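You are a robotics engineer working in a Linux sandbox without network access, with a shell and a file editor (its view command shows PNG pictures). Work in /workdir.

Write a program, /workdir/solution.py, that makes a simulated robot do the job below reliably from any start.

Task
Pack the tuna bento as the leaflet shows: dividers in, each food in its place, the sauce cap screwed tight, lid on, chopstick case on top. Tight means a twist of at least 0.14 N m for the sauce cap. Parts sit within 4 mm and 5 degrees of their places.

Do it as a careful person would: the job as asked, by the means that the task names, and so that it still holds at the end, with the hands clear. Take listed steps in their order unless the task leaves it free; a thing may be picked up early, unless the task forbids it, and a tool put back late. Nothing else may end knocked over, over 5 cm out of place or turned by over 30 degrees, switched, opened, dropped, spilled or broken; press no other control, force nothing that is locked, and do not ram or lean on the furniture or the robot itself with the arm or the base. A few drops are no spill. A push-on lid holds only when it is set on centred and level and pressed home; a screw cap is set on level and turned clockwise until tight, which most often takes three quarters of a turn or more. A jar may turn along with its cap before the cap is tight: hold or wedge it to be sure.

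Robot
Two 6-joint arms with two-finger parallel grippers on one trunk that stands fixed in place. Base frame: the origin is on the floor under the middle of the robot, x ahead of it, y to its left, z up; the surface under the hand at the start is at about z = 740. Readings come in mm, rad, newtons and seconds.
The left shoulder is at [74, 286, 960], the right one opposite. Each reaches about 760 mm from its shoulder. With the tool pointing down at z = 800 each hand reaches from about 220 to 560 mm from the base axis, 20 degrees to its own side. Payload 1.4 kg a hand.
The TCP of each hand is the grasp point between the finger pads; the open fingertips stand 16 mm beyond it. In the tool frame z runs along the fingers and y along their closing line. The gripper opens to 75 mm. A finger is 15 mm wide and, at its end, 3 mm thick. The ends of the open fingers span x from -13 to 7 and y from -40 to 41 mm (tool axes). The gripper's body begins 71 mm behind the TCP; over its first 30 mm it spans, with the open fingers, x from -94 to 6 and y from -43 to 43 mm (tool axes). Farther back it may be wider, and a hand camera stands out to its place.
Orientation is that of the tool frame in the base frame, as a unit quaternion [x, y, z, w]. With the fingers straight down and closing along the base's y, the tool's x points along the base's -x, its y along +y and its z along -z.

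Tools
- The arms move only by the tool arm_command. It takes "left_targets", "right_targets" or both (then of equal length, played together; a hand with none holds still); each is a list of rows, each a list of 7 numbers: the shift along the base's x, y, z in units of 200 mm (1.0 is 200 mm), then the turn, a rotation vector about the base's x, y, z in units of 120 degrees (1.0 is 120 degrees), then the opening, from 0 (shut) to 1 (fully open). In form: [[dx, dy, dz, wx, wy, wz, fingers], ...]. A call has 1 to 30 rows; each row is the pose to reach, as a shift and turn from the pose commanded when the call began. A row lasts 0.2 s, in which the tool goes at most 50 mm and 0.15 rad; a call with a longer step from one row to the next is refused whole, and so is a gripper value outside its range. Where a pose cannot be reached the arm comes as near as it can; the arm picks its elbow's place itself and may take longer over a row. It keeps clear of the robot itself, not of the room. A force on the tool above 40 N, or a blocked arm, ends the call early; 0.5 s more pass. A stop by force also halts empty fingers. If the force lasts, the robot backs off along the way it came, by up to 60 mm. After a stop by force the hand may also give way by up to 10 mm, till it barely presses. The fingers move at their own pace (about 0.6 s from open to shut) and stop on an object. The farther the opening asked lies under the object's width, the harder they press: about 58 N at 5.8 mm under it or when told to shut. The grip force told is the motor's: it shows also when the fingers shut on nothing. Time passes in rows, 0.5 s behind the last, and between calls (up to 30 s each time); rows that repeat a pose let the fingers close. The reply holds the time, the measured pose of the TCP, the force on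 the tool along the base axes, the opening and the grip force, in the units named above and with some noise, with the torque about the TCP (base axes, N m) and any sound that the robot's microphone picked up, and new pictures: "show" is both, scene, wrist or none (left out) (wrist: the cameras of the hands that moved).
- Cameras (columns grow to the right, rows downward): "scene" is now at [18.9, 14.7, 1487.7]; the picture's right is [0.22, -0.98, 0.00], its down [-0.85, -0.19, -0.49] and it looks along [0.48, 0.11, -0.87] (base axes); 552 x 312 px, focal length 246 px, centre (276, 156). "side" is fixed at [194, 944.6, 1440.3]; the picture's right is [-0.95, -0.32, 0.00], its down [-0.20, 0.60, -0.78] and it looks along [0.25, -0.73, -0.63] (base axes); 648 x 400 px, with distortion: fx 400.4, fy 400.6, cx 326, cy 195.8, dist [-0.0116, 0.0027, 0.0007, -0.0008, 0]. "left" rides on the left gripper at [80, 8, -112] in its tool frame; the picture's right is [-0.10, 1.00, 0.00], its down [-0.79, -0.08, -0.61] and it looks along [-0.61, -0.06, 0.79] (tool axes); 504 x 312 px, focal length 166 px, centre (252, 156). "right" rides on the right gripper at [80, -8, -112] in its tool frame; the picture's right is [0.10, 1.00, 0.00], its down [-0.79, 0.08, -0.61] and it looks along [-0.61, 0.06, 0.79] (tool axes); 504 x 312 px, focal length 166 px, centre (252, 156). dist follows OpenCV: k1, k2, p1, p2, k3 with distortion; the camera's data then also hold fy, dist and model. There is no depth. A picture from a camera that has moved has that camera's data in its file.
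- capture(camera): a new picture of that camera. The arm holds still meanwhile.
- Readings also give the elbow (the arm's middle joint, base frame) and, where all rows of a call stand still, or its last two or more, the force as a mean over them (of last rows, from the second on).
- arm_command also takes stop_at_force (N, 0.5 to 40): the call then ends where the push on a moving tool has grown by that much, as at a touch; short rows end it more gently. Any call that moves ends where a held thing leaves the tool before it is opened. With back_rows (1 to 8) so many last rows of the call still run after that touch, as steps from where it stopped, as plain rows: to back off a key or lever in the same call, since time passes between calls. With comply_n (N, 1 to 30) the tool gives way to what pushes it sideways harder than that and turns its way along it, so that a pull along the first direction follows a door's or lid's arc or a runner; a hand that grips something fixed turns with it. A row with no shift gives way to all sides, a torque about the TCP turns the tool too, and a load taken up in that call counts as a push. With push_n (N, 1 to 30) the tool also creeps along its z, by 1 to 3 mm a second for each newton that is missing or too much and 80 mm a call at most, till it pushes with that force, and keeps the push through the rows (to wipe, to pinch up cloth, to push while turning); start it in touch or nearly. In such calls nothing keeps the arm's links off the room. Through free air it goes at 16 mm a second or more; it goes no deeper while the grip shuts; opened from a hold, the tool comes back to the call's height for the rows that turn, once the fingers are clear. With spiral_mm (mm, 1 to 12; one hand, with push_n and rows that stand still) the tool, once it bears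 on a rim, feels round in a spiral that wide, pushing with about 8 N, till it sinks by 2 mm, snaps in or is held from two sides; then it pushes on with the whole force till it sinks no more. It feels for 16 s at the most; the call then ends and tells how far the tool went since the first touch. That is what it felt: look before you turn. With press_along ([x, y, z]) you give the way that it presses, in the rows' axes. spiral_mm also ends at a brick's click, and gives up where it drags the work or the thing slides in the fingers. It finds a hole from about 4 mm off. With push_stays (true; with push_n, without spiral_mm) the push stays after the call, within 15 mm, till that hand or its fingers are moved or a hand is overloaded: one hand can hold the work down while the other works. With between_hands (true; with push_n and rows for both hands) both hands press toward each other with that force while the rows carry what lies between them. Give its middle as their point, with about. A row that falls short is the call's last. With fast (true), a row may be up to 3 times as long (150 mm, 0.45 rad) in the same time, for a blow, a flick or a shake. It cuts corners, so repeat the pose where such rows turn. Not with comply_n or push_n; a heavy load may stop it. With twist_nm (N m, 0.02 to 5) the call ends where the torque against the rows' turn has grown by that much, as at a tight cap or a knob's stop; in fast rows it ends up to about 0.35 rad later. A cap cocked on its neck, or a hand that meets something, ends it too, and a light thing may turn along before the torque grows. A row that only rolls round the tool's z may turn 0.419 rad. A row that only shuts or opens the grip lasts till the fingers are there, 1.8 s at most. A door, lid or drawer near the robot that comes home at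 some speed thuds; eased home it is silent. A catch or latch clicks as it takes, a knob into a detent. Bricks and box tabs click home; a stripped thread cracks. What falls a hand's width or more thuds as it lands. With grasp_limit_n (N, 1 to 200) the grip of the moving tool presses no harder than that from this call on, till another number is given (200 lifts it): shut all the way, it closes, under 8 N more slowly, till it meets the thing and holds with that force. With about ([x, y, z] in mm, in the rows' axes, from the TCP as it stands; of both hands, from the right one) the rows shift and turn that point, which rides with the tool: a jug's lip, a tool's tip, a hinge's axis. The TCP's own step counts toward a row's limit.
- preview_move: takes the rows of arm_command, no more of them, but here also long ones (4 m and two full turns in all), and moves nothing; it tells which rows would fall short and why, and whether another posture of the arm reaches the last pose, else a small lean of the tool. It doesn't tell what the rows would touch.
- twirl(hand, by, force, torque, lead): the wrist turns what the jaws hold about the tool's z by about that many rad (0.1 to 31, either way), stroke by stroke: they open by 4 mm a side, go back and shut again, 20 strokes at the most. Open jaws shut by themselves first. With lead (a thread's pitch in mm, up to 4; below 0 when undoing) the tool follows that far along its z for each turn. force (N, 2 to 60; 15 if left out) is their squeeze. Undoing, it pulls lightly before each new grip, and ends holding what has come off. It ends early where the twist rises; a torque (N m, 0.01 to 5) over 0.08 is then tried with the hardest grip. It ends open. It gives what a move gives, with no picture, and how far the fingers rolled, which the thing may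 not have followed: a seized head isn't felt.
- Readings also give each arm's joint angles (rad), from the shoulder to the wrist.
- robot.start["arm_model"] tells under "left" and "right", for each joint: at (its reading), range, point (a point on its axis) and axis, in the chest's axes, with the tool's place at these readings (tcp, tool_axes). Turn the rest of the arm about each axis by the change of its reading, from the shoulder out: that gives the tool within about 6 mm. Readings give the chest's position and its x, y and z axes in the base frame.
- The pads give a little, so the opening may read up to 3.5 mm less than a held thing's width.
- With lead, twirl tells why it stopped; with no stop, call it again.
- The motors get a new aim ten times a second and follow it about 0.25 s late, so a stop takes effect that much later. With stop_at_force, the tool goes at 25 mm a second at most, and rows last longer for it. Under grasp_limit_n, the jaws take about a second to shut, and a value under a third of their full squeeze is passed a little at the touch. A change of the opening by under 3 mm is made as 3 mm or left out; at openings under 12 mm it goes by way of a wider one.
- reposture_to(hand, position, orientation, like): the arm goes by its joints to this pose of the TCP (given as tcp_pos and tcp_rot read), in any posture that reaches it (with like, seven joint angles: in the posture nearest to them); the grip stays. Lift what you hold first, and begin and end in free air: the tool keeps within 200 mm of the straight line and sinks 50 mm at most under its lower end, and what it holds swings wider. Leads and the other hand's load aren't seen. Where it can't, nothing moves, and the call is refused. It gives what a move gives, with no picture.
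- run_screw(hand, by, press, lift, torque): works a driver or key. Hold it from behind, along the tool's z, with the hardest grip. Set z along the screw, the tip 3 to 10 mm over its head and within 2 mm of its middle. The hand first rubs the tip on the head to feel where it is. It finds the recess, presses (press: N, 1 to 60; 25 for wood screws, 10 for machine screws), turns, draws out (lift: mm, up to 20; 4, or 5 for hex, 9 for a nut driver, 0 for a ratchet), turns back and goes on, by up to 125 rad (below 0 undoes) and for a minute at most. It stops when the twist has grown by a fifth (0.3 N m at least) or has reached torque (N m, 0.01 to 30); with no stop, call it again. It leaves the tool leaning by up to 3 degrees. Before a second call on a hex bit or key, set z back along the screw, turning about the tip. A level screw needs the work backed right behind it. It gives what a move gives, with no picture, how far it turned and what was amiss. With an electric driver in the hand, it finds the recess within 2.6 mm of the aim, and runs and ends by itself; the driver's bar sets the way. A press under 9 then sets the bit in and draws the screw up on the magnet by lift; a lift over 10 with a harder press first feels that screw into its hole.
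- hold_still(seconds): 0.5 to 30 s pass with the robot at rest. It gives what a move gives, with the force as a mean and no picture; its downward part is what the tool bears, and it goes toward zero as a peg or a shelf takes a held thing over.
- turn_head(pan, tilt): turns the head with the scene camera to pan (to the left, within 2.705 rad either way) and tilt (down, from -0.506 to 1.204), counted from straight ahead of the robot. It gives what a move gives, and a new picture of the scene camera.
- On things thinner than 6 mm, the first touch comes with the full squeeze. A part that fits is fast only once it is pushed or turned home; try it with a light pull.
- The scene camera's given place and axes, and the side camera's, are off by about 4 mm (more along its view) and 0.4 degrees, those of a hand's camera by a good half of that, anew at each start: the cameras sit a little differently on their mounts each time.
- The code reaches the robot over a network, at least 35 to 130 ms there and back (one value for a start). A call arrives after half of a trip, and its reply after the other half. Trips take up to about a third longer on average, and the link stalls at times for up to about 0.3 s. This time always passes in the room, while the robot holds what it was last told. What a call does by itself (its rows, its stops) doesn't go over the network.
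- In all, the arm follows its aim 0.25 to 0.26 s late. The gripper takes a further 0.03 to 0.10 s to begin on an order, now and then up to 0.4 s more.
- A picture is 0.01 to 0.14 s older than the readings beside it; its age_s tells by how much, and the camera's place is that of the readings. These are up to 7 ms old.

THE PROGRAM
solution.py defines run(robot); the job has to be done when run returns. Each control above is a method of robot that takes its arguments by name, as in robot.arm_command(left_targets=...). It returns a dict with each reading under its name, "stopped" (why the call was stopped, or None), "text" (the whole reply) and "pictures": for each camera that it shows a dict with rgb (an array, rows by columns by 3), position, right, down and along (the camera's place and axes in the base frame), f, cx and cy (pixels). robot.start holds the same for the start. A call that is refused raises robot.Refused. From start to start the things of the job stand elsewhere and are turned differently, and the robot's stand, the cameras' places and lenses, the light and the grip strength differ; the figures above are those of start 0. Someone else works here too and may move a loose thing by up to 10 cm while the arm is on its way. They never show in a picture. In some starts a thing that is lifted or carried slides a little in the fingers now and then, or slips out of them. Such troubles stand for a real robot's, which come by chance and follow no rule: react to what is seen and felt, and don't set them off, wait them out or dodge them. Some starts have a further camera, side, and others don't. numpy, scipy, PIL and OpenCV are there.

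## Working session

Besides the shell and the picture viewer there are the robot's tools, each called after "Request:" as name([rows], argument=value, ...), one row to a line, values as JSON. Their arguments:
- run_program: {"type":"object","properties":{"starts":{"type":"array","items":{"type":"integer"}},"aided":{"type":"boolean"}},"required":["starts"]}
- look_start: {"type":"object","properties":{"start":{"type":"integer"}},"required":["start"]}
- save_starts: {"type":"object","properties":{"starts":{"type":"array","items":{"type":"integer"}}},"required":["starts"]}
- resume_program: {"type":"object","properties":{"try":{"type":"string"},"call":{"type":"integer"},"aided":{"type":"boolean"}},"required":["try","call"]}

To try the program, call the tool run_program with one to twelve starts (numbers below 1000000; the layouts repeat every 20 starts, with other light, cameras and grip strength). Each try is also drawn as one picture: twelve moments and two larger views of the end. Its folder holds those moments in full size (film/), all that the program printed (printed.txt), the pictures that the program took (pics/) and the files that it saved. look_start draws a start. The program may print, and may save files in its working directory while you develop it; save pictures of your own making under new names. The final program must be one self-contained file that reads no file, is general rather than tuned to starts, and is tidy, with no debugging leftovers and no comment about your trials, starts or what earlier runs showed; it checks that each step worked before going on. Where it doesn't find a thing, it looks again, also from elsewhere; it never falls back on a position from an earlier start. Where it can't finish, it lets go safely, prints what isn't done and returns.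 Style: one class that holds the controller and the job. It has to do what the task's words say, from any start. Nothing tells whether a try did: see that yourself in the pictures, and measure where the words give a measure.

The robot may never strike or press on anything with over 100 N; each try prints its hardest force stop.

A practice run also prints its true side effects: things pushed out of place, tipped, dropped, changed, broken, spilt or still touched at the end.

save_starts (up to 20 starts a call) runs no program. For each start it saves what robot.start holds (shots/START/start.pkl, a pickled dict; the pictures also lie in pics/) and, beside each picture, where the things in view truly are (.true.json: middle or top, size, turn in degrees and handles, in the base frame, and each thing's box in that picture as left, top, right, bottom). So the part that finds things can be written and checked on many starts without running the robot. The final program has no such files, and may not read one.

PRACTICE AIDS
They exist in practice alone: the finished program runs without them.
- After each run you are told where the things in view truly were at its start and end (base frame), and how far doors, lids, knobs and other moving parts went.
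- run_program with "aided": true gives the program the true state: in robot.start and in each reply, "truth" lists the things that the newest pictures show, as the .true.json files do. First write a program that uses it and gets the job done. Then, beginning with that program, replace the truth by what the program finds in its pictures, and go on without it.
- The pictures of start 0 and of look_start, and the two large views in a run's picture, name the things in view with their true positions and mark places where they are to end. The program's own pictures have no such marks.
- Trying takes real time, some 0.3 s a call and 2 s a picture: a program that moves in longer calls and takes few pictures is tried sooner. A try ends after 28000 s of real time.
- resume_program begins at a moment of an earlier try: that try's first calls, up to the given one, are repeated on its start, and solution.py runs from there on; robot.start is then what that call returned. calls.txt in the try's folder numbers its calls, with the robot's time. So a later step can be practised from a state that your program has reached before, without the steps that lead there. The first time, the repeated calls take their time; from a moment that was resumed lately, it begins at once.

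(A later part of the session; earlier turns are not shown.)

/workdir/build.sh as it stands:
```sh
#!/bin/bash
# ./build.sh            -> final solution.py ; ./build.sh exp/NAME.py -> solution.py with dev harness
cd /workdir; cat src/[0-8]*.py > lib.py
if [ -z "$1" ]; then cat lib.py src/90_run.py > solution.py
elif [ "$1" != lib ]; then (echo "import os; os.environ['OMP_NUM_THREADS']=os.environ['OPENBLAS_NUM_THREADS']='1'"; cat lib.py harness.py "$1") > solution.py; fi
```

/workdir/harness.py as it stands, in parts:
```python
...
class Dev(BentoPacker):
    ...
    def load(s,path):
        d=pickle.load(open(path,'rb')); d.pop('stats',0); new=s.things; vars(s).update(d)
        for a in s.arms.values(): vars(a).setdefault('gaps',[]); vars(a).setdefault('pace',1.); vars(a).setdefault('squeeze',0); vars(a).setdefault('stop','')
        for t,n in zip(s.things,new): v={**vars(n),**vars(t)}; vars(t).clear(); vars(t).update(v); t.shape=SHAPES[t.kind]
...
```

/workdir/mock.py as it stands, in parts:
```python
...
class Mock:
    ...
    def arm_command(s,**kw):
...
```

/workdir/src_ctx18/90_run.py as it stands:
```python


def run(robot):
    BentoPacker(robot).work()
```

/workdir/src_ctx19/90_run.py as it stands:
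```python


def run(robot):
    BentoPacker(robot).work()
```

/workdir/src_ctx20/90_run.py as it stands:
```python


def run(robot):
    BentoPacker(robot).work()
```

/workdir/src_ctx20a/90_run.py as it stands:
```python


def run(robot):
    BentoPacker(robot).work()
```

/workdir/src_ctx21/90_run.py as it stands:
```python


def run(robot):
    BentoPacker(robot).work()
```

```bash
cd /workdir && cat > tmp/tw.py <<'E'
"""tw.py GLOB [v] : twist strokes in dev logs"""
import sys,glob,pickle,numpy as np
def calls(d):
    f=open(d+'/calls.pkl','rb')
    while 1:
        try: yield pickle.load(f)
        except Exception: return
for d in sorted(glob.glob('/workdir/runs/'+sys.argv[1])):
    try: C=list(calls(d))
    except FileNotFoundError: continue
    out=[]
    for i,(n,name,kw,r) in enumerate(C):
        if 'twist_nm' in kw:
            p=C[i-1][3]; q0,q1=p['left_joint angles'][6],r['left_joint angles'][6]
            if len(sys.argv)>2: out.append('\n  [%d] q %.2f>%.2f dt %.1f L %.2f>%.2f R %.2f>%.2f w %.1f %.1f F %.0f %.0f %s'%(n,q0,q1,r['t']-p['t'],p['left_torque'][2],r['left_torque'][2],p['right_torque'][2],r['right_torque'][2],r['left_width'],r['right_width'],r['left_grip_force'],r['right_grip_force'],(r['stopped'] or '')[:110]))
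            else: out.append(('S' if r['stopped'] else '-')+'%.2f'%abs(q1-q0))
    if out: print(d.split('/')[-1],*out)
E
python tmp/tw.py '070*' v | head -130
```

```text
070_start720 
  [1041] q 0.73>0.25 dt 10.2 L -0.01>0.04 R 0.10>0.04 w 38.1 34.7 F 41 26  
  [1062] q 0.71>0.22 dt 10.2 L -0.01>0.00 R 0.10>0.07 w 38.1 35.0 F 41 26  
  [1067] q 0.72>0.65 dt 2.6 L -0.01>-0.06 R 0.04>0.00 w 38.1 35.0 F 41 28 stopped in row 7 (left hand): the torque grew by the amount asked; the commanded pose is now the measured one 
  [1069] q 0.65>0.17 dt 11.0 L 0.01>0.09 R 0.00>-0.02 w 38.1 35.0 F 40 27  
  [1091] q 0.70>0.21 dt 10.2 L -0.08>0.11 R 0.10>0.09 w 38.1 35.0 F 41 26  
  [1115] q 0.70>0.21 dt 11.0 L -0.05>0.07 R 0.04>0.04 w 38.1 35.0 F 40 27  
  [1139] q 0.69>0.20 dt 8.6 L -0.04>0.04 R 0.04>0.07 w 38.1 35.0 F 40 26  
  [1163] q 0.69>0.67 dt 1.3 L -0.01>-0.03 R 0.02>0.07 w 38.1 35.0 F 40 28 stopped in row 4 (left hand): the torque grew by the amount asked; the commanded pose is now the measured one 
  [1165] q 0.67>0.59 dt 3.0 L -0.03>-0.04 R 0.00>0.04 w 38.1 34.7 F 41 28 stopped in row 8 (left hand): the torque grew by the amount asked; the commanded pose is now the measured one
070_start727 
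  [832] q 0.70>0.18 dt 8.2 L 0.05>0.01 R -0.06>-0.04 w 38.1 35.1 F 43 28  
  [837] q 0.69>0.18 dt 9.0 L 0.04>0.04 R -0.03>-0.02 w 38.1 34.8 F 44 26  
  [842] q 0.69>0.18 dt 9.8 L 0.00>-0.06 R 0.02>0.02 w 38.1 35.1 F 43 27  
  [847] q 0.69>0.18 dt 11.0 L 0.03>-0.05 R -0.03>0.02 w 38.1 35.1 F 44 26  
  [852] q 0.69>0.18 dt 11.0 L 0.06>-0.01 R -0.01>0.02 w 38.1 35.1 F 43 26  
  [857] q 0.69>0.67 dt 1.4 L 0.03>-0.07 R -0.07>0.05 w 37.7 35.1 F 43 26 stopped in row 4 (left hand): the torque grew by the amount asked; the commanded pose is now the measured one 
  [859] q 0.67>0.65 dt 1.8 L -0.07>0.01 R 0.05>0.05 w 37.7 35.1 F 43 27 stopped in row 4 (left hand): the torque grew by the amount asked; the commanded pose is now the measured one
070_start728 
  [1000] q 0.70>0.21 dt 10.2 L 0.03>-0.01 R 0.11>0.06 w 37.8 35.1 F 42 27  
  [1005] q 0.72>0.46 dt 6.4 L -0.04>0.00 R 0.10>-0.03 w 37.8 35.4 F 42 26 stopped in row 16 (left hand): the torque grew by the amount asked; the commanded pose is now the measured one 
  [1007] q 0.46>-0.03 dt 9.0 L 0.00>0.12 R -0.03>0.00 w 37.8 35.1 F 42 26  
  [1029] q 0.70>0.21 dt 9.4 L -0.07>0.09 R 0.06>-0.02 w 37.5 34.8 F 42 27  
  [1034] q 0.71>0.21 dt 9.8 L -0.10>0.12 R 0.15>0.00 w 37.5 35.1 F 42 26  
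  [1055] q 0.70>0.20 dt 8.2 L -0.05>0.08 R 0.06>0.02 w 37.5 35.1 F 41 27  
  [1060] q 0.69>0.43 dt 7.1 L -0.08>-0.01 R 0.12>-0.05 w 37.5 35.4 F 42 28 stopped in row 17 (left hand): the torque grew by the amount asked; the commanded pose is now the measured one 
  [1062] q 0.43>-0.07 dt 10.2 L -0.01>0.11 R -0.05>0.00 w 37.5 35.1 F 41 26  
  [1068] q 0.69>0.58 dt 3.1 L -0.03>-0.07 R -0.03>0.03 w 37.5 34.8 F 42 26 stopped in row 9 (left hand): the torque grew by the amount asked; the commanded pose is now the measured one 
  [1070] q 0.58>0.58 dt 1.4 L -0.07>-0.06 R 0.03>0.03 w 37.5 34.8 F 42 27 stopped in row 4 (left hand): the torque grew by the amount asked; the commanded pose is now the measured one
070_start731 
  [1154] q 0.79>0.76 dt 1.4 L -0.01>-0.05 R 0.10>0.05 w 38.1 34.8 F 44 26 stopped in row 4 (left hand): the torque grew by the amount asked; the commanded pose is now the measured one 
  [1156] q 0.76>0.27 dt 9.4 L -0.05>0.02 R 0.05>-0.02 w 38.1 34.8 F 44 26  
  [1162] q 0.82>0.31 dt 9.8 L 0.02>-0.01 R 0.02>-0.02 w 38.1 34.8 F 44 26  
  [1167] q 0.81>0.31 dt 9.8 L -0.01>0.08 R 0.00>-0.02 w 38.1 34.4 F 44 26  
  [1172] q 0.81>0.31 dt 9.4 L 0.00>0.00 R 0.00>-0.03 w 38.1 34.4 F 44 26  
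  [1177] q 0.82>0.32 dt 10.6 L 0.03>0.02 R 0.06>-0.03 w 38.1 34.4 F 44 26  
  [1182] q 0.82>0.32 dt 9.8 L 0.03>0.01 R -0.02>0.04 w 38.1 34.4 F 44 26  
  [1187] q 0.82>0.32 dt 9.0 L -0.01>0.03 R -0.01>-0.01 w 38.1 34.0 F 44 26  
  [1192] q 0.82>0.31 dt 10.6 L 0.04>-0.01 R 0.00>-0.04 w 38.1 34.0 F 44 27  
  [1197] q 0.82>0.31 dt 9.8 L -0.01>0.00 R -0.01>-0.05 w 38.1 34.4 F 44 26  
  [1202] q 0.81>0.31 dt 9.0 L 0.08>0.00 R -0.01>-0.02 w 38.1 34.4 F 44 26  
  [1207] q 0.81>0.31 dt 9.0 L -0.02>0.04 R 0.10>-0.02 w 38.1 34.0 F 44 27  
  [1212] q 0.81>0.31 dt 11.0 L -0.04>-0.01 R 0.08>-0.01 w 38.1 34.4 F 45 26  
  [1217] q 0.81>0.31 dt 8.6 L 0.02>0.07 R 0.06>0.02 w 38.1 34.4 F 44 26  
  [1237] q 0.80>0.79 dt 1.1 L 0.00>-0.09 R 0.10>0.07 w 38.1 34.8 F 45 27 stopped in row 3 (left hand): the torque grew by the amount asked; the commanded pose is now the measured one 
  [1239] q 0.79>0.78 dt 1.5 L -0.04>-0.05 R 0.07>0.04 w 38.1 34.4 F 44 27 stopped in row 4 (left hand): the torque grew by the amount asked; the commanded pose is now the measured one
070_start732 
  [1033] q 0.75>0.28 dt 9.4 L 0.04>0.05 R -0.07>-0.06 w 38.1 34.8 F 45 26  
  [1038] q 0.77>0.27 dt 11.4 L 0.05>0.06 R 0.00>-0.04 w 38.1 34.8 F 45 27  
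  [1043] q 0.77>0.27 dt 10.2 L 0.03>-0.02 R 0.04>0.03 w 38.1 35.1 F 44 27  
  [1048] q 0.77>0.27 dt 9.4 L 0.08>0.02 R -0.05>-0.05 w 38.1 35.1 F 45 27  
  [1053] q 0.78>0.28 dt 10.2 L 0.02>0.03 R -0.01>0.00 w 38.1 34.8 F 44 26  
  [1058] q 0.77>0.27 dt 10.5 L 0.07>0.02 R 0.00>-0.01 w 38.1 34.8 F 44 26  
  [1063] q 0.77>0.27 dt 11.0 L 0.02>0.01 R -0.04>0.01 w 38.1 35.1 F 44 28  
  [1068] q 0.77>0.28 dt 10.6 L 0.08>0.01 R 0.01>0.04 w 38.1 35.1 F 44 26  
  [1073] q 0.77>0.28 dt 10.6 L 0.02>0.06 R 0.07>-0.07 w 38.1 35.1 F 44 28  
  [1094] q 0.72>0.57 dt 4.6 L -0.01>0.02 R 0.12>-0.01 w 38.1 34.8 F 44 26 stopped in row 11 (left hand): the torque grew by the amount asked; the commanded pose is now the measured one 
  [1096] q 0.57>0.55 dt 1.8 L 0.02>-0.02 R -0.01>-0.01 w 38.1 34.8 F 44 26 stopped in row 4 (left hand): the torque grew by the amount asked; the commanded pose is now the measured one
070_start734 
  [897] q 0.76>0.28 dt 9.4 L 0.03>0.05 R 0.00>-0.05 w 38.1 35.0 F 50 28  
  [902] q 0.78>0.57 dt 5.7 L -0.01>0.01 R 0.05>-0.08 w 38.1 35.3 F 50 30 stopped in row 15 (left hand): the torque grew by the amount asked; the commanded pose is now the measured one 
  [904] q 0.57>0.56 dt 1.4 L 0.01>-0.03 R -0.08>-0.08 w 38.1 35.3 F 50 30 stopped in row 4 (left hand): the torque grew by the amount asked; the commanded pose is now the measured one
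070_start738 
  [995] q 0.76>0.71 dt 1.2 L 0.02>-0.05 R -0.04>0.07 w 37.9 34.0 F 50 26 stopped in row 3 (left hand): the torque grew by the amount asked; the commanded pose is now the measured one 
  [997] q 0.71>0.23 dt 7.5 L -0.05>0.01 R 0.07>-0.06 w 37.9 34.0 F 50 27  
  [1003] q 0.76>0.27 dt 7.4 L 0.07>0.01 R -0.02>-0.02 w 37.9 33.8 F 50 27  
  [1008] q 0.76>0.27 dt 9.8 L 0.01>0.07 R -0.04>-0.03 w 37.9 33.6 F 50 27  
  [1013] q 0.76>0.27 dt 7.4 L 0.01>0.04 R 0.02>-0.04 w 37.9 34.2 F 50 26  
  [1018] q 0.76>0.27 dt 6.6 L 0.00>0.07 R 0.07>-0.04 w 37.9 33.8 F 50 27  
  [1023] q 0.75>0.27 dt 7.5 L 0.05>0.04 R 0.02>-0.03 w 37.9 33.1 F 50 28  
  [1028] q 0.76>0.28 dt 6.6 L 0.04>-0.01 R -0.02>-0.03 w 37.9 33.3 F 50 27  
  [1033] q 0.76>0.27 dt 8.2 L 0.05>-0.01 R -0.01>-0.05 w 37.9 33.1 F 50 28  
  [1038] q 0.76>0.27 dt 8.4 L 0.02>0.04 R 0.01>-0.02 w 37.9 33.1 F 50 28  
  [1043] q 0.75>0.72 dt 1.9 L 0.04>-0.05 R -0.01>0.02 w 37.9 33.4 F 50 26 stopped in row 5 (left hand): the torque grew by the amount asked; the commanded pose is now the measured one 
  [1045] q 0.72>0.22 dt 9.4 L -0.02>-0.04 R 0.05>-0.01 w 37.9 33.4 F 50 26  
  [1051] q 0.73>0.22 dt 8.2 L 0.01>-0.01 R 0.02>-0.03 w 37.9 33.4 F 50 28  
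  [1056] q 0.73>0.70 dt 1.7 L -0.02>-0.01 R 0.05>0.04 w 37.9 33.3 F 50 28 stopped in row 4 (left hand): the torque grew by the amount asked; the commanded pose is now the measured one 
  [1078] q 0.73>0.24 dt 9.8 L 0.02>-0.02 R -0.06>0.02 w 37.9 33.1 F 50 29  
  [1083] q 0.75>0.24 dt 11.0 L 0.00>0.00 R 0.02>0.06 w 37.9 33.0 F 50 29  
  [1088] q 0.74>0.52 dt 5.7 L 0.01>-0.03 R 0.04>-0.04 w 37.9 33.4 F 50 29 stopped in row 15 (left hand): the torque grew by the amount asked; the commanded pose is now the measured one 
  [1090] q 0.52>0.50 dt 1.7 L -0.03>-0.09 R -0.04>0.04 w 37.9 33.4 F 50 29 stopped in row 4 (left hand): the torque grew by the amount asked; the commanded pose is now the measured one
070_start739 
  [1030] q 0.78>0.29 dt 9.8 L 0.03>0.07 R 0.06>0.02 w 37.8 33.1 F 50 27  
  [1035] q 0.79>0.29 dt 11.0 L 0.02>0.03 R 0.03>0.02 w 37.8 33.1 F 50 26  
  [1040] q 0.79>0.29 dt 10.6 L -0.03>0.02 R -0.03>-0.04 w 37.8 33.1 F 50 27  
  [1045] q 0.79>0.76 dt 1.7 L 0.03>-0.02 R 0.03>0.02 w 37.8 33.5 F 50 28 stopped in row 4 (left hand): the torque grew by the amount asked; the commanded pose is now the measured one 
  [1047] q 0.76>0.26 dt 10.6 L -0.05>0.01 R 0.02>0.00 w 37.8 33.1 F 50 26  
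  [1053] q 0.79>0.28 dt 11.0 L 0.02>0.01 R 0.06>0.00 w 37.8 32.8 F 50 27  
  [1058] q 0.79>0.72 dt 3.0 L 0.00>-0.02 R 0.05>0.03 w 37.8 32.8 F 50 27 stopped in row 7 (left hand): the torque grew by the amount asked; the commanded pose is now the measured one 
  [1060] q 0.72>0.22 dt 10.6 L -0.07>-0.02 R 0.04>-0.04 w 37.8 32.8 F 50 27  
  [1066] q 0.79>0.69 dt 3.1 L 0.05>-0.07 R 0.00>0.02 w 37.8 32.4 F 50 28 stopped in row 9 (left hand): the torque grew by the amount asked; the commanded pose is now the measured one 
  [1068] q 0.69>0.67 dt 1.5 L -0.02>-0.07 R 0.04>0.04 w 37.8 32.4 F 50 27 stopped in row 4 (left hand): the torque grew by the amount asked; the commanded pose is now the measured one
070_start743 
  [1327] q 0.75>0.25 dt 9.3 L 0.03>0.02 R 0.06>-0.01 w 38.1 35.0 F 43 26  
  [1332] q 0.75>0.25 dt 11.3 L -0.01>0.10 R -0.05>0.00 w 38.1 34.7 F 43 29  
  [1337] q 0.75>0.25 dt 9.3 L 0.04>0.00 R -0.06>-0.05 w 38.1 34.7 F 43 30  
  [1342] q 0.75>0.25 dt 10.1 L 0.03>0.07 R -0.09>-0.06 w 38.1 35.0 F 43 29  
  [1347] q 0.75>0.25 dt 9.7 L 0.04>0.00 R -0.05>-0.01 w 38.1 34.7 F 43 29  
  [1352] q 0.75>0.24 dt 10.5 L 0.04>0.07 R 0.00>-0.06 w 38.1 34.4 F 42 30  
  [1357] q 0.76>0.25 dt 10.9 L 0.06>-0.01 R -0.02>0.01 w 38.1 34.7 F 42 29  
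  [1362] q 0.76>0.25 dt 11.3 L -0.01>-0.02 R 0.01>0.05 w 38.1 35.0 F 43 28  
  [1367] q 0.76>0.25 dt 9.7 L -0.06>-0.02 R 0.11>0.00 w 38.1 35.0 F 43 28  
  [1372] q 0.76>0.25 dt 9.3 L 0.04>-0.02 R 0.06>0.03 w 38.1 34.7 F 42 28  
  [1377] q 0.75>0.33 dt 10.9 L 0.04>-0.06 R 0.03>-0.01 w 38.1 34.7 F 43 28 stopped in row 26 (left hand): the torque grew by the amount asked; the commanded pose is now the measured one 
  [1379] q 0.33>0.31 dt 1.6 L -0.06>-0.03 R -0.01>-0.02 w 38.1 34.7 F 43 28 stopped in row 4 (left hand): the torque grew by the amount asked; the commanded pose is now the measured one
070_start746 
  [1050] q 0.76>0.24 dt 9.8 L -0.01>0.05 R 0.03>-0.08 w 38.4 34.6 F 41 28  
  [1055] q 0.75>0.24 dt 9.4 L 0.03>0.06 R 0.03>-0.08 w 38.4 35.0 F 41 27  
  [1060] q 0.75>0.24 dt 10.6 L -0.02>0.06 R 0.02>-0.09 w 38.4 35.0 F 41 27  
  [1065] q 0.75>0.25 dt 11.4 L -0.07>-0.02 R -0.01>-0.08 w 38.4 35.0 F 40 27  
  [1070] q 0.75>0.25 dt 10.5 L -0.04>0.04 R -0.01>-0.05 w 38.4 34.6 F 41 28  
  [1075] q 0.75>0.24 dt 11.4 L -0.03>0.03 R -0.01>-0.03 w 38.4 35.0 F 41 27  
  [1080] q 0.75>0.24 dt 10.2 L -0.01>0.02 R -0.01>-0.06 w 38.4 35.0 F 40 26  
  [1085] q 0.75>0.25 dt 11.0 L -0.02>-0.05 R -0.05>0.00 w 38.4 35.0 F 40 26  
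  [1090] q 0.75>0.25 dt 10.2 L -0.07>0.09 R 0.00>-0.06 w 38.4 34.6 F 40 27  
  [1095] q 0.75>0.25 dt 9.7 L -0.04>0.02 R 0.09>-0.02 w 38.4 35.0 F 40 28  
  [1100] q 0.75>0.74 dt 1.3 L 0.01>0.04 R 0.04>-0.01 w 38.4 35.7 F 41 27 stopped in row 4 (left hand): the torque grew by the amount asked; the commanded pose is now the measured one 
  [1102] q 0.74>0.73 dt 1.6 L 0.00>-0.05 R 0.01>-0.04 w 38.4 35.7 F 40 27 stopped in row 4 (left hand): the torque grew by the amount asked; the commanded pose is now the measured one
070_start747 
  [921] q 0.70>0.18 dt 10.7 L -0.03>0.04 R 0.10>0.02 w 38.3 35.1 F 43 25  
  [926] q 0.70>0.18 dt 9.0 L 0.01>0.04 R 0.04>-0.03 w 38.0 34.8 F 42 26  
  [931] q 0.70>0.18 dt 8.3 L 0.03>-0.05 R 0.02>-0.02 w 38.0 35.1 F 43 26  
  [936] q 0.70>0.18 dt 9.8 L -0.01>0.00 R 0.03>-0.01 w 38.0 35.1 F 42 26  
  [941] q 0.70>0.18 dt 8.0 L 0.03>-0.02 R -0.04>0.05 w 38.0 35.1 F 43 28  
  [946] q 0.70>0.18 dt 8.7 L 0.02>-0.03 R 0.00>-0.04 w 38.0 34.8 F 43 28  
  [951] q 0.70>0.18 dt 8.7 L 0.02>-0.03 R -0.03>0.04 w 38.0 35.1 F 42 28  
  [956] q 0.70>0.19 dt 8.7 L 0.03>-0.04 R -0.02>0.03 w 38.0 35.1 F 42 27  
  [961] q 0.70>0.18 dt 9.1 L 0.00>-0.05 R 0.02>0.05 w 38.0 35.1 F 43 27  
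  [966] q 0.70>0.18 dt 9.1 L -0.02>-0.06 R 0.06>0.08 w 38.0 34.8 F 42 26  
  [971] q 0.70>0.18 dt 8.2 L 0.05>-0.10 R -0.05>0.09 w 38.0 35.1 F 43 27  
```

```bash
cd /workdir && cat > solution.py <<'E'
def run(robot):
    s = robot.start
    print({k: v for k, v in s.items() if any(w in k for w in ('sound', 'hear', 'stopped', 'torque', 'width', 'grip', 'ft_force')) or k == 't'})
E
```

```text
(no output)
```

Request:
resume_program(try="073_start779", call=1121)

```text
start 779: the program ran to its end; ended at 1841 s after 0 calls; force stops 0; side effects: bento pot is still touched; bento cap is still touched; picture: runs/074_start779/film.png
truly, at the start (base frame, mm): bento box middle [530.0, 31.0, 777.0], turned -103.0 degrees; long divider middle [393.0, 20.0, 767.0], turned -90.0 degrees; bento lid middle [517.0, 400.0, 761.0], turned -47.0 degrees; short divider middle [355.0, 20.0, 767.0], turned -90.0 degrees; short divider middle [317.0, 20.0, 767.0], turned -90.0 degrees; rice ball middle [627.0, -202.0, 763.0], turned 118.0 degrees; omelette slice middle [534.0, -299.0, 761.0], turned -84.0 degrees; cucumber roll middle [327.0, -154.0, 762.0], turned -73.0 degrees; rice ball middle [512.0, -448.0, 755.0], turned -71.0 degrees; omelette slice middle [560.0, -365.0, 761.0], turned -90.0 degrees; cucumber roll middle [446.0, -152.0, 762.0], turned 128.0 degrees; seared tuna slice middle [480.0, -205.0, 758.0], turned -90.0 degrees; seared tuna slice middle [444.0, -260.0, 758.0], turned 95.0 degrees; seared tuna slice middle [450.0, -347.0, 758.0], turned 157.0 degrees; bean cup middle [400.0, -305.0, 763.0], turned -90.0 degrees; ginger cup middle [400.0, -370.0, 763.0], turned -90.0 degrees
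truly, at the end (base frame, mm): bento box middle [495.0, 319.0, 777.0], turned -90.0 degrees; long divider middle [495.0, 318.0, 777.0], turned -90.0 degrees; bento lid middle [411.0, 576.0, 751.0], turned 0.0 degrees; short divider middle [496.0, 358.0, 777.0], turned 0.0 degrees; short divider middle [495.0, 278.0, 777.0], turned 0.0 degrees; rice ball middle [536.0, 418.0, 774.0], turned 88.0 degrees; omelette slice middle [538.0, 253.0, 771.0], turned -90.0 degrees; cucumber roll middle [453.0, 416.0, 772.0], turned 3.0 degrees; rice ball middle [535.0, 381.0, 774.0], turned -89.0 degrees; omelette slice middle [537.0, 221.0, 771.0], turned 90.0 degrees; cucumber roll middle [453.0, 380.0, 772.0], turned 143.0 degrees; seared tuna slice middle [537.0, 341.0, 768.0], turned -91.0 degrees; seared tuna slice middle [537.0, 292.0, 768.0], turned 90.0 degrees; seared tuna slice middle [537.0, 316.0, 768.0], turned 90.0 degrees; bean cup middle [452.0, 338.0, 773.0], turned -15.0 degrees; ginger cup middle [451.0, 300.0, 773.0], turned -75.0 degrees
{'stopped': 'stopped in row 5 (left hand): the torque grew by the amount asked; the commanded pose is now the measured one', 't': 1841.2, 'left_ft_force': [0.3, 1.0, 0.4], 'left_torque': [-0.11, -0.01, -0.06], 'left_width': 37.7, 'left_grip_force': 49.7, 'right_ft_force': [-0.4, -0.6, -0.7], 'right_torque': [0.1, -0.04, 0.05], 'right_width': 33.3, 'right_grip_force': 27.6, 'stopped in row 5 (left hand)': 'the torque grew by the amount asked; the commanded pose is now the measured one'}
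```

```bash
cd /workdir && ./build.sh && cmp solution.py final_ctx21.py && echo restored; cat src/05_arm.py; cat exp/e5.py; python tmp/tw.py '0[3-7]*' | awk '{s=""; for(i=2;i<=NF;i++) s=s ($i~/^S/?" " $i:"-"); print $1,s}' | sed 's/_start/ /' | tail -70
```

```text
restored
# ---------------------------------------------------------------- the arm

SIDE = {'left': 1, 'right': -1}
JOINT_LOW = np.array([-2.0, -1.3, 0.45, -1.47, -1.4, -1.99])
JOINT_HIGH = np.array([2.0, 1.9, 2.9, 1.49, 1.4, 1.99])
JOINT_SINK = np.array([0, 5, 3.5, 0, 0, 0]) / 1e3
FLIP = np.diag([-1.0, 1, -1, 1])
CAMERA_MOUNT = {'left': twist([79.5, 8.0, -111.5, -0.4964, -0.5476, 1.6019]),
                'right': twist([79.5, -7.7, -112.0, -0.5334, -0.4840, 1.4158])}


def links(hand, q):
    """Poses of shoulder, elbow, pitch joint, wrist and tool."""
    q = np.moveaxis(np.asarray(q), -1, 0)
    shoulder = shift(60, 300 * SIDE[hand], 960) @ turn(2, q[0]) @ shift(20)
    elbow = shoulder @ turn(1, q[1]) @ shift(z=264)
    pitch = elbow @ turn(1, q[2] - np.pi / 2) @ shift(245, 0, 60)
    wrist = pitch @ turn(1, q[3] - np.pi / 2) @ shift(z=-74)
    tool = wrist @ turn(0, q[4]) @ turn(2, q[5]) @ FLIP @ shift(44, 0, 166.3)
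    return shoulder, elbow, pitch, wrist, tool


def forward(hand, q):
    return links(hand, q)[-1]


def inverse(hand, tool):
    """Joint angles for a tool pose; one that is too far gives an elbow angle below its range."""
    wrist = shift(-60, -300 * SIDE[hand], -960) @ tool @ shift(-44, 0, -166.3) @ FLIP
    pan = np.arctan2(wrist[..., 1, 3], wrist[..., 0, 3])
    m = turn(2, -pan) @ wrist
    pitch = np.arctan2(m[..., 0, 2], m[..., 2, 2])
    out, up = m[..., 0, 3] - 20 + 74 * np.sin(pitch), m[..., 2, 3] + 74 * np.cos(pitch)
    span, upper, fore = np.hypot(out, up), 264.0, np.hypot(245, 60)
    lift = np.arctan2(out, up) - np.arccos(np.clip((upper**2 + span**2 - fore**2) / (2 * upper * span), -1, 1))
    bend = np.arccos(np.clip((span**2 - upper**2 - fore**2) / (2 * upper * fore), -1, 1)) + np.arctan2(60, 245)
    return np.stack([pan, lift, bend, pitch + np.pi - lift - bend, -np.arcsin(np.clip(m[..., 1, 2], -1, 1)),
                     np.arctan2(m[..., 1, 0], m[..., 1, 1])], -1)


def joint_margin(q):
    return np.minimum(q - JOINT_LOW, JOINT_HIGH - q).min(-1)


def stretch(q):
    """The cost of a nearly straight elbow, which lets the arm shake."""
    return np.interp(q[..., 2], [0.52, 0.6, 0.68, 0.9], [8, 2.2, 0.6, 0])


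def gravity_load(hand, q):
    """Torque of the arm's own weight on each joint, N m."""
    shoulder, elbow, pitch, _, tool = links(hand, q)
    base = inv(shoulder)
    elbow, pitch, gripper = base @ elbow, base @ pitch, base @ tool @ shift(-34, 0, -116)
    at_pitch = 0.0108 * (gripper - pitch)[..., 0, 3]
    at_elbow = at_pitch + 0.02 * (pitch - elbow)[..., 0, 3]
    none = 0 * at_pitch
    return np.stack([none, at_elbow + 0.032 * elbow[..., 0, 3], at_elbow, at_pitch,
                     -0.0108 * gripper[..., 1, 3], none], -1)


def friction_lag(hand, q):
    """How far each joint comes to rest behind its command."""
    return (np.array([6.5, 6, 7.5, 12.5, 13.5, 12.7])
            + np.array([0, 2, 1.3, 0, 0, 0]) * abs(gravity_load(hand, q))) / 1e3


# An arm's errors, six numbers each: joint offset, sag per N m, play, wander, camera mount, arm base.
ERROR_MEAN = DEG * np.array([[0] * 6, [0, 0.03, 0, 0.4, 0.05, 0], [0.16, 0.07, 0.04, 0.04, 0.09, 0.08],
                             [0] * 6, [0] * 6, [0] * 6]).ravel()
ERROR_SPREAD = np.r_[DEG * np.array([1.2, 1.8, 1.8, 2.8, 2.2, 2.5, 0, 0.08, 0.15, 0.3, 0.4, 0]),
                     DEG * np.array([0.05] * 6 + [0.1, 0.12, 0.14, 0.2, 0.2, 0.2]),
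                     [1.6, 1.3, 2.0], [0.25 * DEG] * 3, [2.5, 2.5, 2.0], [0.35 * DEG] * 3]
WANDER = slice(18, 24)


def true_tool(hand, q, slack, errors):
    """The tool's pose at these readings; slack tells at which end of its play each joint stands."""
    offset, sag, play, wander, _, base = np.moveaxis(errors.reshape(errors.shape[:-1] + (6, 6)), -2, 0)
    load = gravity_load(hand, q)
    droop = sag * load + np.array([0, 0, 0, 0.08, 0.08, 0]) * DEG * np.tanh(load / 0.08)
    foot = shift(60, 300 * SIDE[hand], 900)
    return foot @ twist(base) @ inv(foot) @ forward(hand, q + offset + droop - play * slack + wander)


def true_mount(hand, errors):
    return CAMERA_MOUNT[hand] @ twist(errors[..., 24:30])


def finger_points(opening, step, hull=True):
    """Points on the edges of both fingers, in the tool's frame.  They look hollowed, but touch like their hull."""
    height = np.r_[np.arange(0, 48, step), 48, 60, 73, 87]
    front = np.interp(height, *([0, 87], [-8, -78]) if hull else
                      ([0, 8, 16, 29, 43, 87], [-8, -11, -14, -22, -35, -78]))
    thick = np.interp(height, *([0, 87], [3, 20]) if hull else ([0, 12, 43, 87], [3, 3.7, 10, 21]))
    rear, half = np.interp(height, [0, 8, 16], [4, 6, 7]), opening / 2 + 0 * height
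    lines = [(front, half), (front, half + (thick if hull else 3)), ((front + rear) / 2, half + thick),
             (rear, half + thick), (rear, half)]
    one = np.vstack([np.c_[x, y, 16 - height] for x, y in lines])
    return np.stack([one, one * [1, -1, 1]])


BODY_POINTS = np.vstack([np.c_[tuple(grid(np.linspace(-94, 6, 6), np.linspace(-46, 46, 5), [-71, -101]))],
                         np.c_[tuple(grid([-84, -44, -4], [-40, 0, 40], [-140, -180, -220]))],
                         np.c_[tuple(grid([30, 55, 75], [-22, 0, 22], [-104, -150]))],
                         [(x, y, z) for x, z in ((92, -105), (104, -120), (104, -150)) for y in (-22, 0, 22)]])


TOL=(.7,.7,2.5,.012,.012,.1)
def experiment(s):
    s.load('/workdir/runs/018_start26/on.state'); h='right'; pot,cap=s.pot,s.cap; arm=s.arms[h]; a=yaw_of(s.tool(h)@FLIP); arm.command=None; s.take_readings(s.robot.start); arm.opening=0
    at=lambda z,b=0:shift(*pot.pose[:3,3])@shift(z=14.5+4.8+z)@turn(2,a-b)@FLIP@shift(*-cap.pose[:3,3])
    now=lambda:wrap(a-yaw_of(s.tool(h)@FLIP)-1.5)+1.5
    def stroke(z,step,nm):
        s.slide(h,at(10,now()),80); s.follow(h,s.joints_for(h,at(10,np.linspace(now(),0,3)[1:]))); s.slide(h,at(z),80); f=s.force(h)[2]
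        if step<.15: s.follow(h,s.joints_for(h,at(z,np.arange(step,1.3,step))),twist_nm=nm)
        else:
            ax=forward(h,arm.command)[:3,2]; s.take_readings(s.robot.arm_command(right_targets=[[0,0,0,*(ax*b/(120*DEG)),0] for b in np.arange(step,1.7,step)],twist_nm=nm)); arm.command=None
        s.say(z,step,nm,'press',f,'got to',round(now(),2),s.force(h),s.robot.last[h+'_torque'][2])
    stroke(10,.4,.02)
    for step,nm in((.12,.02),(.12,.06),(.12,.1),(.4,.06),(.4,.1),(.4,.14),(.4,.2)): stroke(-58,step,nm)
042 101 -------- S0.00 S0.00
042 106 --- S0.03 S0.02
042 107 -- S0.05 S0.03
042 108 --- S0.02 S0.04
042 109 ---- S0.08 S0.04
042 112 ----- S0.05 S0.02
042 115 -- S0.08 S0.44- S0.03 S0.02
042 119  S0.02------------- S0.01 S0.01
047 100 -------- S0.12 S0.01
047 105 -- S0.03------ S0.44 S0.00
047 121  S0.02 S0.08
047 132 -------- S0.03 S0.05
047 135 - S0.18--- S0.18 S0.02
051 490 --- S0.01 S0.02
051 493 ----- S0.39 S0.41 S0.23 S0.02
051 494 ---------- S0.36 S0.02
052 600 - S0.02 S0.38--- S0.02 S0.03
052 601 ------- S0.36 S0.01
052 602 ------- S0.01 S0.01
052 603  S0.03------------ S0.27 S0.01
052 604 --- S0.29 S0.02
052 605  S0.04 S0.02
052 611 - S0.28 S0.40 S0.04
052 616 --- S0.20 S0.09
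052 617 ---- S0.20 S0.04
052 618 ---- S0.05 S0.10
057 607 -- S0.16 S0.13
057 620  S0.00- S0.14 S0.01
057 621 --- S0.03 S0.04
057 628 --- S0.10 S0.03
057 629 ------------ S0.11 S0.01
057 630 - S0.02 S0.08
057 632 -------------- S0.03 S0.02
057 633 - S0.01 S0.00
057 634 - S0.31 S0.01
057 635 --- S0.14 S0.45 S0.06
057 639 --- S0.02-- S0.02 S0.02
063 641 ---- S0.37 S0.02
063 642 ----- S0.08 S0.39 S0.02
063 643 ------ S0.02 S0.02
063 644  S0.01 S0.05
063 645 ------- S0.45 S0.09
063 646 -- S0.03 S0.06
063 647 --- S0.10 S0.07
063 648  S0.01 S0.18 S0.01
063 649 - S0.04 S0.02
063 650 -- S0.03 S0.01
065 652 -- S0.16 S0.01
065 653 --- S0.24 S0.37 S0.09
065 654 ----- S0.10 S0.01
065 655  S0.01 S0.02
065 656 -- S0.01 S0.03
065 657 -- S0.26 S0.45---- S0.47 S0.03
065 658  S0.01- S0.21 S0.42 S0.17
065 659 -------- S0.24 S0.11
065 660 - S0.28 S0.38 S0.02
065 666 -- S0.22 S0.01
065 668  S0.03-- S0.01 S0.01
065 671 -- S0.28 S0.02
070 720 -- S0.06---- S0.02 S0.08
070 727 ----- S0.02 S0.02
070 728 - S0.26---- S0.27- S0.10 S0.01
070 731  S0.03------------- S0.00 S0.02
070 732 --------- S0.15 S0.02
070 734 - S0.22 S0.00
070 738  S0.04--------- S0.03-- S0.04-- S0.22 S0.01
070 739 --- S0.03-- S0.07- S0.10 S0.02
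070 743 ---------- S0.42 S0.02
070 746 ---------- S0.01 S0.01
070 747 -------------- S0.31 S0.16
```

```bash
cd /workdir && cat > solution.py <<'E'
import numpy as np
from scipy.spatial.transform import Rotation as R
def run(robot):
    s = robot.start
    z = R.from_quat(s['left_tcp_rot']).as_matrix()[:, 2]; q0 = s['left_joint angles'][6]; r0 = R.from_quat(s['right_tcp_rot'])
    print('axis', z.round(2))
    for k in range(34):
        row = [0, 0, 0, *(z * 0.02 / np.radians(120)), 0]
        r = robot.arm_command(left_targets=[row] * 3)
        odd = {a: b for a, b in r.items() if 'sound' in a or 'hear' in a or (a == 'stopped' and b)}
        print(k, 'cmd %.2f got %.3f' % (0.02 * (k + 1), q0 - r['left_joint angles'][6]), 'right turned %.3f' % ((R.from_quat(r['right_tcp_rot']) * r0.inv()).as_rotvec() @ z),
              'TL %.2f TR %.2f' % (z @ r['left_torque'], z @ r['right_torque']), r['left_width'], r['right_width'], odd or '')
E
```

```text
(no output)
```

Request:
resume_program(try="073_start779", call=1121)

```text
start 779: the program ran to its end; ended at 1881 s after 34 calls; force stops 0; side effects: bento pot is still touched; bento cap is still touched; picture: runs/075_start779/film.png
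truly, at the start (base frame, mm): bento box middle [530.0, 31.0, 777.0], turned -103.0 degrees; long divider middle [393.0, 20.0, 767.0], turned -90.0 degrees; bento lid middle [517.0, 400.0, 761.0], turned -47.0 degrees; short divider middle [355.0, 20.0, 767.0], turned -90.0 degrees; short divider middle [317.0, 20.0, 767.0], turned -90.0 degrees; rice ball middle [627.0, -202.0, 763.0], turned 118.0 degrees; omelette slice middle [534.0, -299.0, 761.0], turned -84.0 degrees; cucumber roll middle [327.0, -154.0, 762.0], turned -73.0 degrees; rice ball middle [512.0, -448.0, 755.0], turned -71.0 degrees; omelette slice middle [560.0, -365.0, 761.0], turned -90.0 degrees; cucumber roll middle [446.0, -152.0, 762.0], turned 128.0 degrees; seared tuna slice middle [480.0, -205.0, 758.0], turned -90.0 degrees; seared tuna slice middle [444.0, -260.0, 758.0], turned 95.0 degrees; seared tuna slice middle [450.0, -347.0, 758.0], turned 157.0 degrees; bean cup middle [400.0, -305.0, 763.0], turned -90.0 degrees; ginger cup middle [400.0, -370.0, 763.0], turned -90.0 degrees
truly, at the end (base frame, mm): bento box middle [495.0, 319.0, 777.0], turned -90.0 degrees; long divider middle [495.0, 318.0, 777.0], turned -90.0 degrees; bento lid middle [411.0, 576.0, 751.0], turned 0.0 degrees; short divider middle [496.0, 358.0, 777.0], turned 0.0 degrees; short divider middle [495.0, 278.0, 777.0], turned 0.0 degrees; rice ball middle [536.0, 418.0, 774.0], turned 88.0 degrees; omelette slice middle [538.0, 253.0, 771.0], turned -90.0 degrees; cucumber roll middle [453.0, 416.0, 772.0], turned 3.0 degrees; rice ball middle [535.0, 381.0, 774.0], turned -89.0 degrees; omelette slice middle [537.0, 221.0, 771.0], turned 90.0 degrees; cucumber roll middle [453.0, 380.0, 772.0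], turned 143.0 degrees; seared tuna slice middle [537.0, 341.0, 768.0], turned -91.0 degrees; seared tuna slice middle [537.0, 292.0, 768.0], turned 90.0 degrees; seared tuna slice middle [537.0, 316.0, 768.0], turned 90.0 degrees; bean cup middle [452.0, 338.0, 773.0], turned -15.0 degrees; ginger cup middle [451.0, 300.0, 773.0], turned -75.0 degrees
axis [ 0.38 -0.66 -0.65]
0 cmd 0.02 got 0.000 right turned 0.000 TL -0.04 TR 0.04 37.7 33.3 
1 cmd 0.04 got 0.014 right turned -0.001 TL -0.11 TR 0.11 37.7 33.3 
2 cmd 0.06 got 0.033 right turned -0.002 TL -0.03 TR 0.05 37.7 33.3 
3 cmd 0.08 got 0.051 right turned -0.003 TL -0.12 TR 0.07 37.7 33.3 
4 cmd 0.10 got 0.070 right turned -0.005 TL -0.10 TR 0.07 37.7 33.2 
5 cmd 0.12 got 0.089 right turned -0.008 TL -0.09 TR 0.12 37.7 33.2 
6 cmd 0.14 got 0.105 right turned -0.007 TL -0.06 TR 0.06 37.7 33.2 
7 cmd 0.16 got 0.121 right turned -0.009 TL -0.09 TR 0.05 37.7 33.2 
8 cmd 0.18 got 0.143 right turned -0.008 TL -0.07 TR 0.03 37.7 33.2 
9 cmd 0.20 got 0.157 right turned -0.011 TL -0.08 TR 0.02 37.7 33.2 
10 cmd 0.22 got 0.180 right turned -0.010 TL -0.09 TR 0.01 37.7 33.2 
11 cmd 0.24 got 0.197 right turned -0.013 TL -0.08 TR 0.08 37.7 33.2 
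12 cmd 0.26 got 0.215 right turned -0.013 TL -0.06 TR 0.05 37.7 33.2 
13 cmd 0.28 got 0.234 right turned -0.014 TL -0.05 TR 0.09 37.7 33.2 
14 cmd 0.30 got 0.253 right turned -0.014 TL -0.06 TR 0.04 37.7 33.2 
15 cmd 0.32 got 0.272 right turned -0.014 TL -0.03 TR 0.01 37.7 33.2 
16 cmd 0.34 got 0.292 right turned -0.017 TL -0.06 TR 0.05 37.7 33.2 
17 cmd 0.36 got 0.313 right turned -0.016 TL -0.07 TR 0.02 37.7 33.2 
18 cmd 0.38 got 0.330 right turned -0.016 TL -0.07 TR -0.02 37.7 33.2 
19 cmd 0.40 got 0.351 right turned -0.015 TL -0.09 TR -0.00 37.7 33.2 
20 cmd 0.42 got 0.361 right turned -0.015 TL -0.08 TR 0.05 37.7 33.2 
21 cmd 0.44 got 0.386 right turned -0.017 TL -0.11 TR -0.00 37.7 33.2 
22 cmd 0.46 got 0.407 right turned -0.017 TL -0.08 TR -0.02 37.7 33.2 
23 cmd 0.48 got 0.421 right turned -0.017 TL -0.07 TR 0.00 37.7 33.2 
24 cmd 0.50 got 0.437 right turned -0.016 TL -0.10 TR 0.03 37.7 33.2 
25 cmd 0.52 got 0.457 right turned -0.017 TL -0.06 TR 0.01 37.7 33.2 
26 cmd 0.54 got 0.471 right turned -0.017 TL -0.10 TR 0.00 37.7 33.2 
27 cmd 0.56 got 0.494 right turned -0.019 TL -0.06 TR -0.02 37.7 33.2 
28 cmd 0.58 got 0.512 right turned -0.018 TL -0.03 TR 0.05 37.7 33.2 
29 cmd 0.60 got 0.534 right turned -0.018 TL -0.05 TR 0.03 37.7 33.2 
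30 cmd 0.62 got 0.548 right turned -0.018 TL -0.06 TR 0.01 37.7 33.2 
31 cmd 0.64 got 0.567 right turned -0.018 TL -0.09 TR 0.05 37.7 33.2 
32 cmd 0.66 got 0.590 right turned -0.018 TL -0.08 TR -0.02 37.7 33.2 
33 cmd 0.68 got 0.604 right turned -0.018 TL -0.06 TR 0.00 37.7 33.2
```

```bash
cd /workdir && cp solution.py tmp/probe1.py && ./build.sh
```

```text
(no output)
```

```bash
cd /workdir && cat > solution.py <<'E'
import numpy as np
from scipy.spatial.transform import Rotation as R
def run(robot):
    s = robot.start
    z = R.from_quat(s['left_tcp_rot']).as_matrix()[:, 2]
    def odd(r): return {a: b for a, b in r.items() if 'sound' in a or 'hear' in a or (a == 'stopped' and b)} or ''
    def roll(a, n): return robot.arm_command(left_targets=[[0, 0, 0, *(z * b / np.radians(120)), 0] for b in np.r_[np.linspace(0, a, n + 1)[1:], a, a]])
    def right(w, **k): return robot.arm_command(right_targets=[[0] * 6 + [w / 75]] * 3, **k)
    def regrip(a): right(50); roll(-a, 8); r = right(0, grasp_limit_n=30); print('regrip', r['right_width'], r['right_grip_force'], odd(r)); return r
    r = roll(0.45, 15); print('TL %.2f' % (z @ r['left_torque']), odd(r)); regrip(0.55)
    r = roll(0.5, 15); print('TL %.2f' % (z @ r['left_torque']), odd(r)); s = regrip(0.5)
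    q0 = s['left_joint angles'][6]; r0 = R.from_quat(s['right_tcp_rot']); l0 = R.from_quat(s['left_tcp_rot'])
    for k in range(36):
        r = roll(0.02, 1)
        print(k, 'cmd %.2f q %.3f left %.3f' % (0.02 * (k + 1), q0 - r['left_joint angles'][6], (R.from_quat(r['left_tcp_rot']) * l0.inv()).as_rotvec() @ z), 'right %.3f' % ((R.from_quat(r['right_tcp_rot']) * r0.inv()).as_rotvec() @ z),
              'TL %.2f TR %.2f' % (z @ r['left_torque'], z @ r['right_torque']), r['left_width'], r['right_width'], odd(r))
E
```

```text
(no output)
```

Request:
resume_program(try="073_start779", call=1121)

```text
start 779: the program ran to its end; ended at 1903 s after 44 calls; force stops 0; side effects: bento pot is still touched; bento cap is still touched; picture: runs/076_start779/film.png
truly, at the start (base frame, mm): bento box middle [530.0, 31.0, 777.0], turned -103.0 degrees; long divider middle [393.0, 20.0, 767.0], turned -90.0 degrees; bento lid middle [517.0, 400.0, 761.0], turned -47.0 degrees; short divider middle [355.0, 20.0, 767.0], turned -90.0 degrees; short divider middle [317.0, 20.0, 767.0], turned -90.0 degrees; rice ball middle [627.0, -202.0, 763.0], turned 118.0 degrees; omelette slice middle [534.0, -299.0, 761.0], turned -84.0 degrees; cucumber roll middle [327.0, -154.0, 762.0], turned -73.0 degrees; rice ball middle [512.0, -448.0, 755.0], turned -71.0 degrees; omelette slice middle [560.0, -365.0, 761.0], turned -90.0 degrees; cucumber roll middle [446.0, -152.0, 762.0], turned 128.0 degrees; seared tuna slice middle [480.0, -205.0, 758.0], turned -90.0 degrees; seared tuna slice middle [444.0, -260.0, 758.0], turned 95.0 degrees; seared tuna slice middle [450.0, -347.0, 758.0], turned 157.0 degrees; bean cup middle [400.0, -305.0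, 763.0], turned -90.0 degrees; ginger cup middle [400.0, -370.0, 763.0], turned -90.0 degrees
truly, at the end (base frame, mm): bento box middle [495.0, 319.0, 777.0], turned -90.0 degrees; long divider middle [495.0, 318.0, 777.0], turned -90.0 degrees; bento lid middle [411.0, 576.0, 751.0], turned 0.0 degrees; short divider middle [496.0, 358.0, 777.0], turned 0.0 degrees; short divider middle [495.0, 278.0, 777.0], turned 0.0 degrees; rice ball middle [536.0, 418.0, 774.0], turned 88.0 degrees; omelette slice middle [538.0, 253.0, 771.0], turned -90.0 degrees; cucumber roll middle [453.0, 416.0, 772.0], turned 3.0 degrees; rice ball middle [535.0, 381.0, 774.0], turned -89.0 degrees; omelette slice middle [537.0, 221.0, 771.0], turned 90.0 degrees; cucumber roll middle [453.0, 380.0, 772.0], turned 143.0 degrees; seared tuna slice middle [537.0, 341.0, 768.0], turned -91.0 degrees; seared tuna slice middle [537.0, 292.0, 768.0], turned 90.0 degrees; seared tuna slice middle [537.0, 316.0, 768.0], turned 90.0 degrees; bean cup middle [452.0, 338.0, 773.0], turned -15.0 degrees; ginger cup middle [451.0, 300.0, 773.0], turned -75.0 degrees
 0.007 left 0.010 right 0.000 TL -0.14 TR 0.10 37.7 32.8 
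2 cmd 0.06 q 0.023 left 0.026 right 0.000 TL -0.13 TR 0.12 37.7 32.8 
3 cmd 0.08 q 0.037 left 0.040 right 0.000 TL -0.16 TR 0.08 37.7 32.8 
4 cmd 0.10 q 0.056 left 0.064 right -0.002 TL -0.09 TR 0.15 37.7 32.8 
5 cmd 0.12 q 0.079 left 0.084 right -0.002 TL -0.09 TR 0.06 37.7 32.8 
6 cmd 0.14 q 0.098 left 0.103 right -0.005 TL -0.09 TR 0.08 37.7 32.8 
7 cmd 0.16 q 0.115 left 0.121 right -0.005 TL -0.11 TR 0.06 37.7 32.8 
8 cmd 0.18 q 0.138 left 0.144 right -0.005 TL -0.07 TR 0.04 37.7 32.8 
9 cmd 0.20 q 0.159 left 0.168 right -0.005 TL -0.11 TR -0.02 37.7 32.8 
10 cmd 0.22 q 0.171 left 0.183 right -0.005 TL -0.07 TR 0.03 37.7 32.8 
11 cmd 0.24 q 0.189 left 0.201 right -0.006 TL -0.12 TR 0.03 37.7 32.8 
12 cmd 0.26 q 0.211 left 0.224 right -0.006 TL -0.09 TR 0.04 37.7 32.8 
13 cmd 0.28 q 0.229 left 0.244 right -0.007 TL -0.08 TR 0.05 37.7 32.8 
14 cmd 0.30 q 0.250 left 0.263 right -0.007 TL -0.10 TR 0.03 37.7 32.8 
15 cmd 0.32 q 0.267 left 0.282 right -0.007 TL -0.04 TR 0.04 37.7 32.8 
16 cmd 0.34 q 0.285 left 0.301 right -0.007 TL -0.05 TR 0.04 37.7 32.8 
17 cmd 0.36 q 0.302 left 0.321 right -0.007 TL -0.09 TR 0.06 37.7 32.8 
18 cmd 0.38 q 0.325 left 0.345 right -0.007 TL -0.07 TR 0.00 37.7 32.8 
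19 cmd 0.40 q 0.344 left 0.366 right -0.007 TL -0.06 TR -0.03 37.7 32.8 
20 cmd 0.42 q 0.365 left 0.388 right -0.008 TL -0.04 TR 0.02 37.7 32.8 
21 cmd 0.44 q 0.377 left 0.402 right -0.008 TL -0.07 TR 0.02 37.7 32.8 
22 cmd 0.46 q 0.400 left 0.425 right -0.008 TL -0.06 TR 0.05 37.7 32.8 
23 cmd 0.48 q 0.416 left 0.441 right -0.009 TL -0.05 TR -0.01 37.7 32.8 
24 cmd 0.50 q 0.430 left 0.458 right -0.009 TL -0.08 TR 0.04 37.7 32.8 
25 cmd 0.52 q 0.452 left 0.482 right -0.009 TL -0.07 TR 0.00 37.7 32.8 
26 cmd 0.54 q 0.470 left 0.500 right -0.009 TL -0.06 TR 0.02 37.7 32.8 
27 cmd 0.56 q 0.489 left 0.520 right -0.009 TL -0.07 TR 0.01 37.7 32.8 
28 cmd 0.58 q 0.506 left 0.539 right -0.012 TL -0.04 TR 0.02 37.7 32.8 
29 cmd 0.60 q 0.524 left 0.559 right -0.010 TL -0.06 TR 0.01 37.7 32.8 
30 cmd 0.62 q 0.546 left 0.582 right -0.011 TL -0.05 TR 0.02 37.7 32.8 
31 cmd 0.64 q 0.564 left 0.601 right -0.011 TL -0.08 TR 0.04 37.7 32.8 
32 cmd 0.66 q 0.581 left 0.620 right -0.012 TL -0.06 TR 0.01 37.7 32.8 
33 cmd 0.68 q 0.601 left 0.639 right -0.012 TL -0.09 TR -0.03 37.7 32.8 
34 cmd 0.70 q 0.616 left 0.656 right -0.013 TL -0.08 TR 0.01 37.7 32.8 
35 cmd 0.72 q 0.634 left 0.676 right -0.011 TL -0.11 TR 0.02 37.7 32.8
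```

```bash
cd /workdir && cp solution.py tmp/probe2.py && ./build.sh
```

```text
(no output)
```

```bash
cd /workdir && cat > solution.py <<'E'
import numpy as np
from scipy.spatial.transform import Rotation as R
def run(robot):
    s = robot.start
    z = R.from_quat(s['left_tcp_rot']).as_matrix()[:, 2]
    def odd(r): return {a: b for a, b in r.items() if 'sound' in a or 'hear' in a or (a == 'stopped' and b)} or ''
    def roll(a, n): return robot.arm_command(left_targets=[[0, 0, 0, *(z * b / np.radians(120)), 0] for b in np.r_[np.linspace(0, a, n + 1)[1:], a, a]])
    def right(w, **k): return robot.arm_command(right_targets=[[0] * 6 + [w / 75]] * 3, **k)
    def regrip(a): right(50); roll(-a, 8); return right(0, grasp_limit_n=30)
    s = regrip(0.1); out = []; hard = 0
    for stroke in range(18):
        r0 = R.from_quat(s['right_tcp_rot']); l0 = R.from_quat(s['left_tcp_rot']); line = '%d w%.1f:' % (stroke, s['right_width']); cmd = 0
        while cmd < 0.49 or 0 < hard < 14:
            step = 0.025 if hard else 0.05
            r = roll(step, 2); cmd += step
            got = (R.from_quat(r['left_tcp_rot']) * l0.inv()).as_rotvec() @ z; T = -z @ r['left_torque']
            hard += hard > 0 or T > 0.2
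            line += ' %.0f/%.0f' % (1e3 * (cmd - got), 100 * T) + ('(R%.0f/%.0f)' % (1e3 * (R.from_quat(r['right_tcp_rot']) * r0.inv()).as_rotvec() @ z, 100 * z @ r['right_torque']) if hard else '') + str(odd(r))
        print(line)
        if hard: break
        s = regrip(cmd)
E
```

```text
(no output)
```

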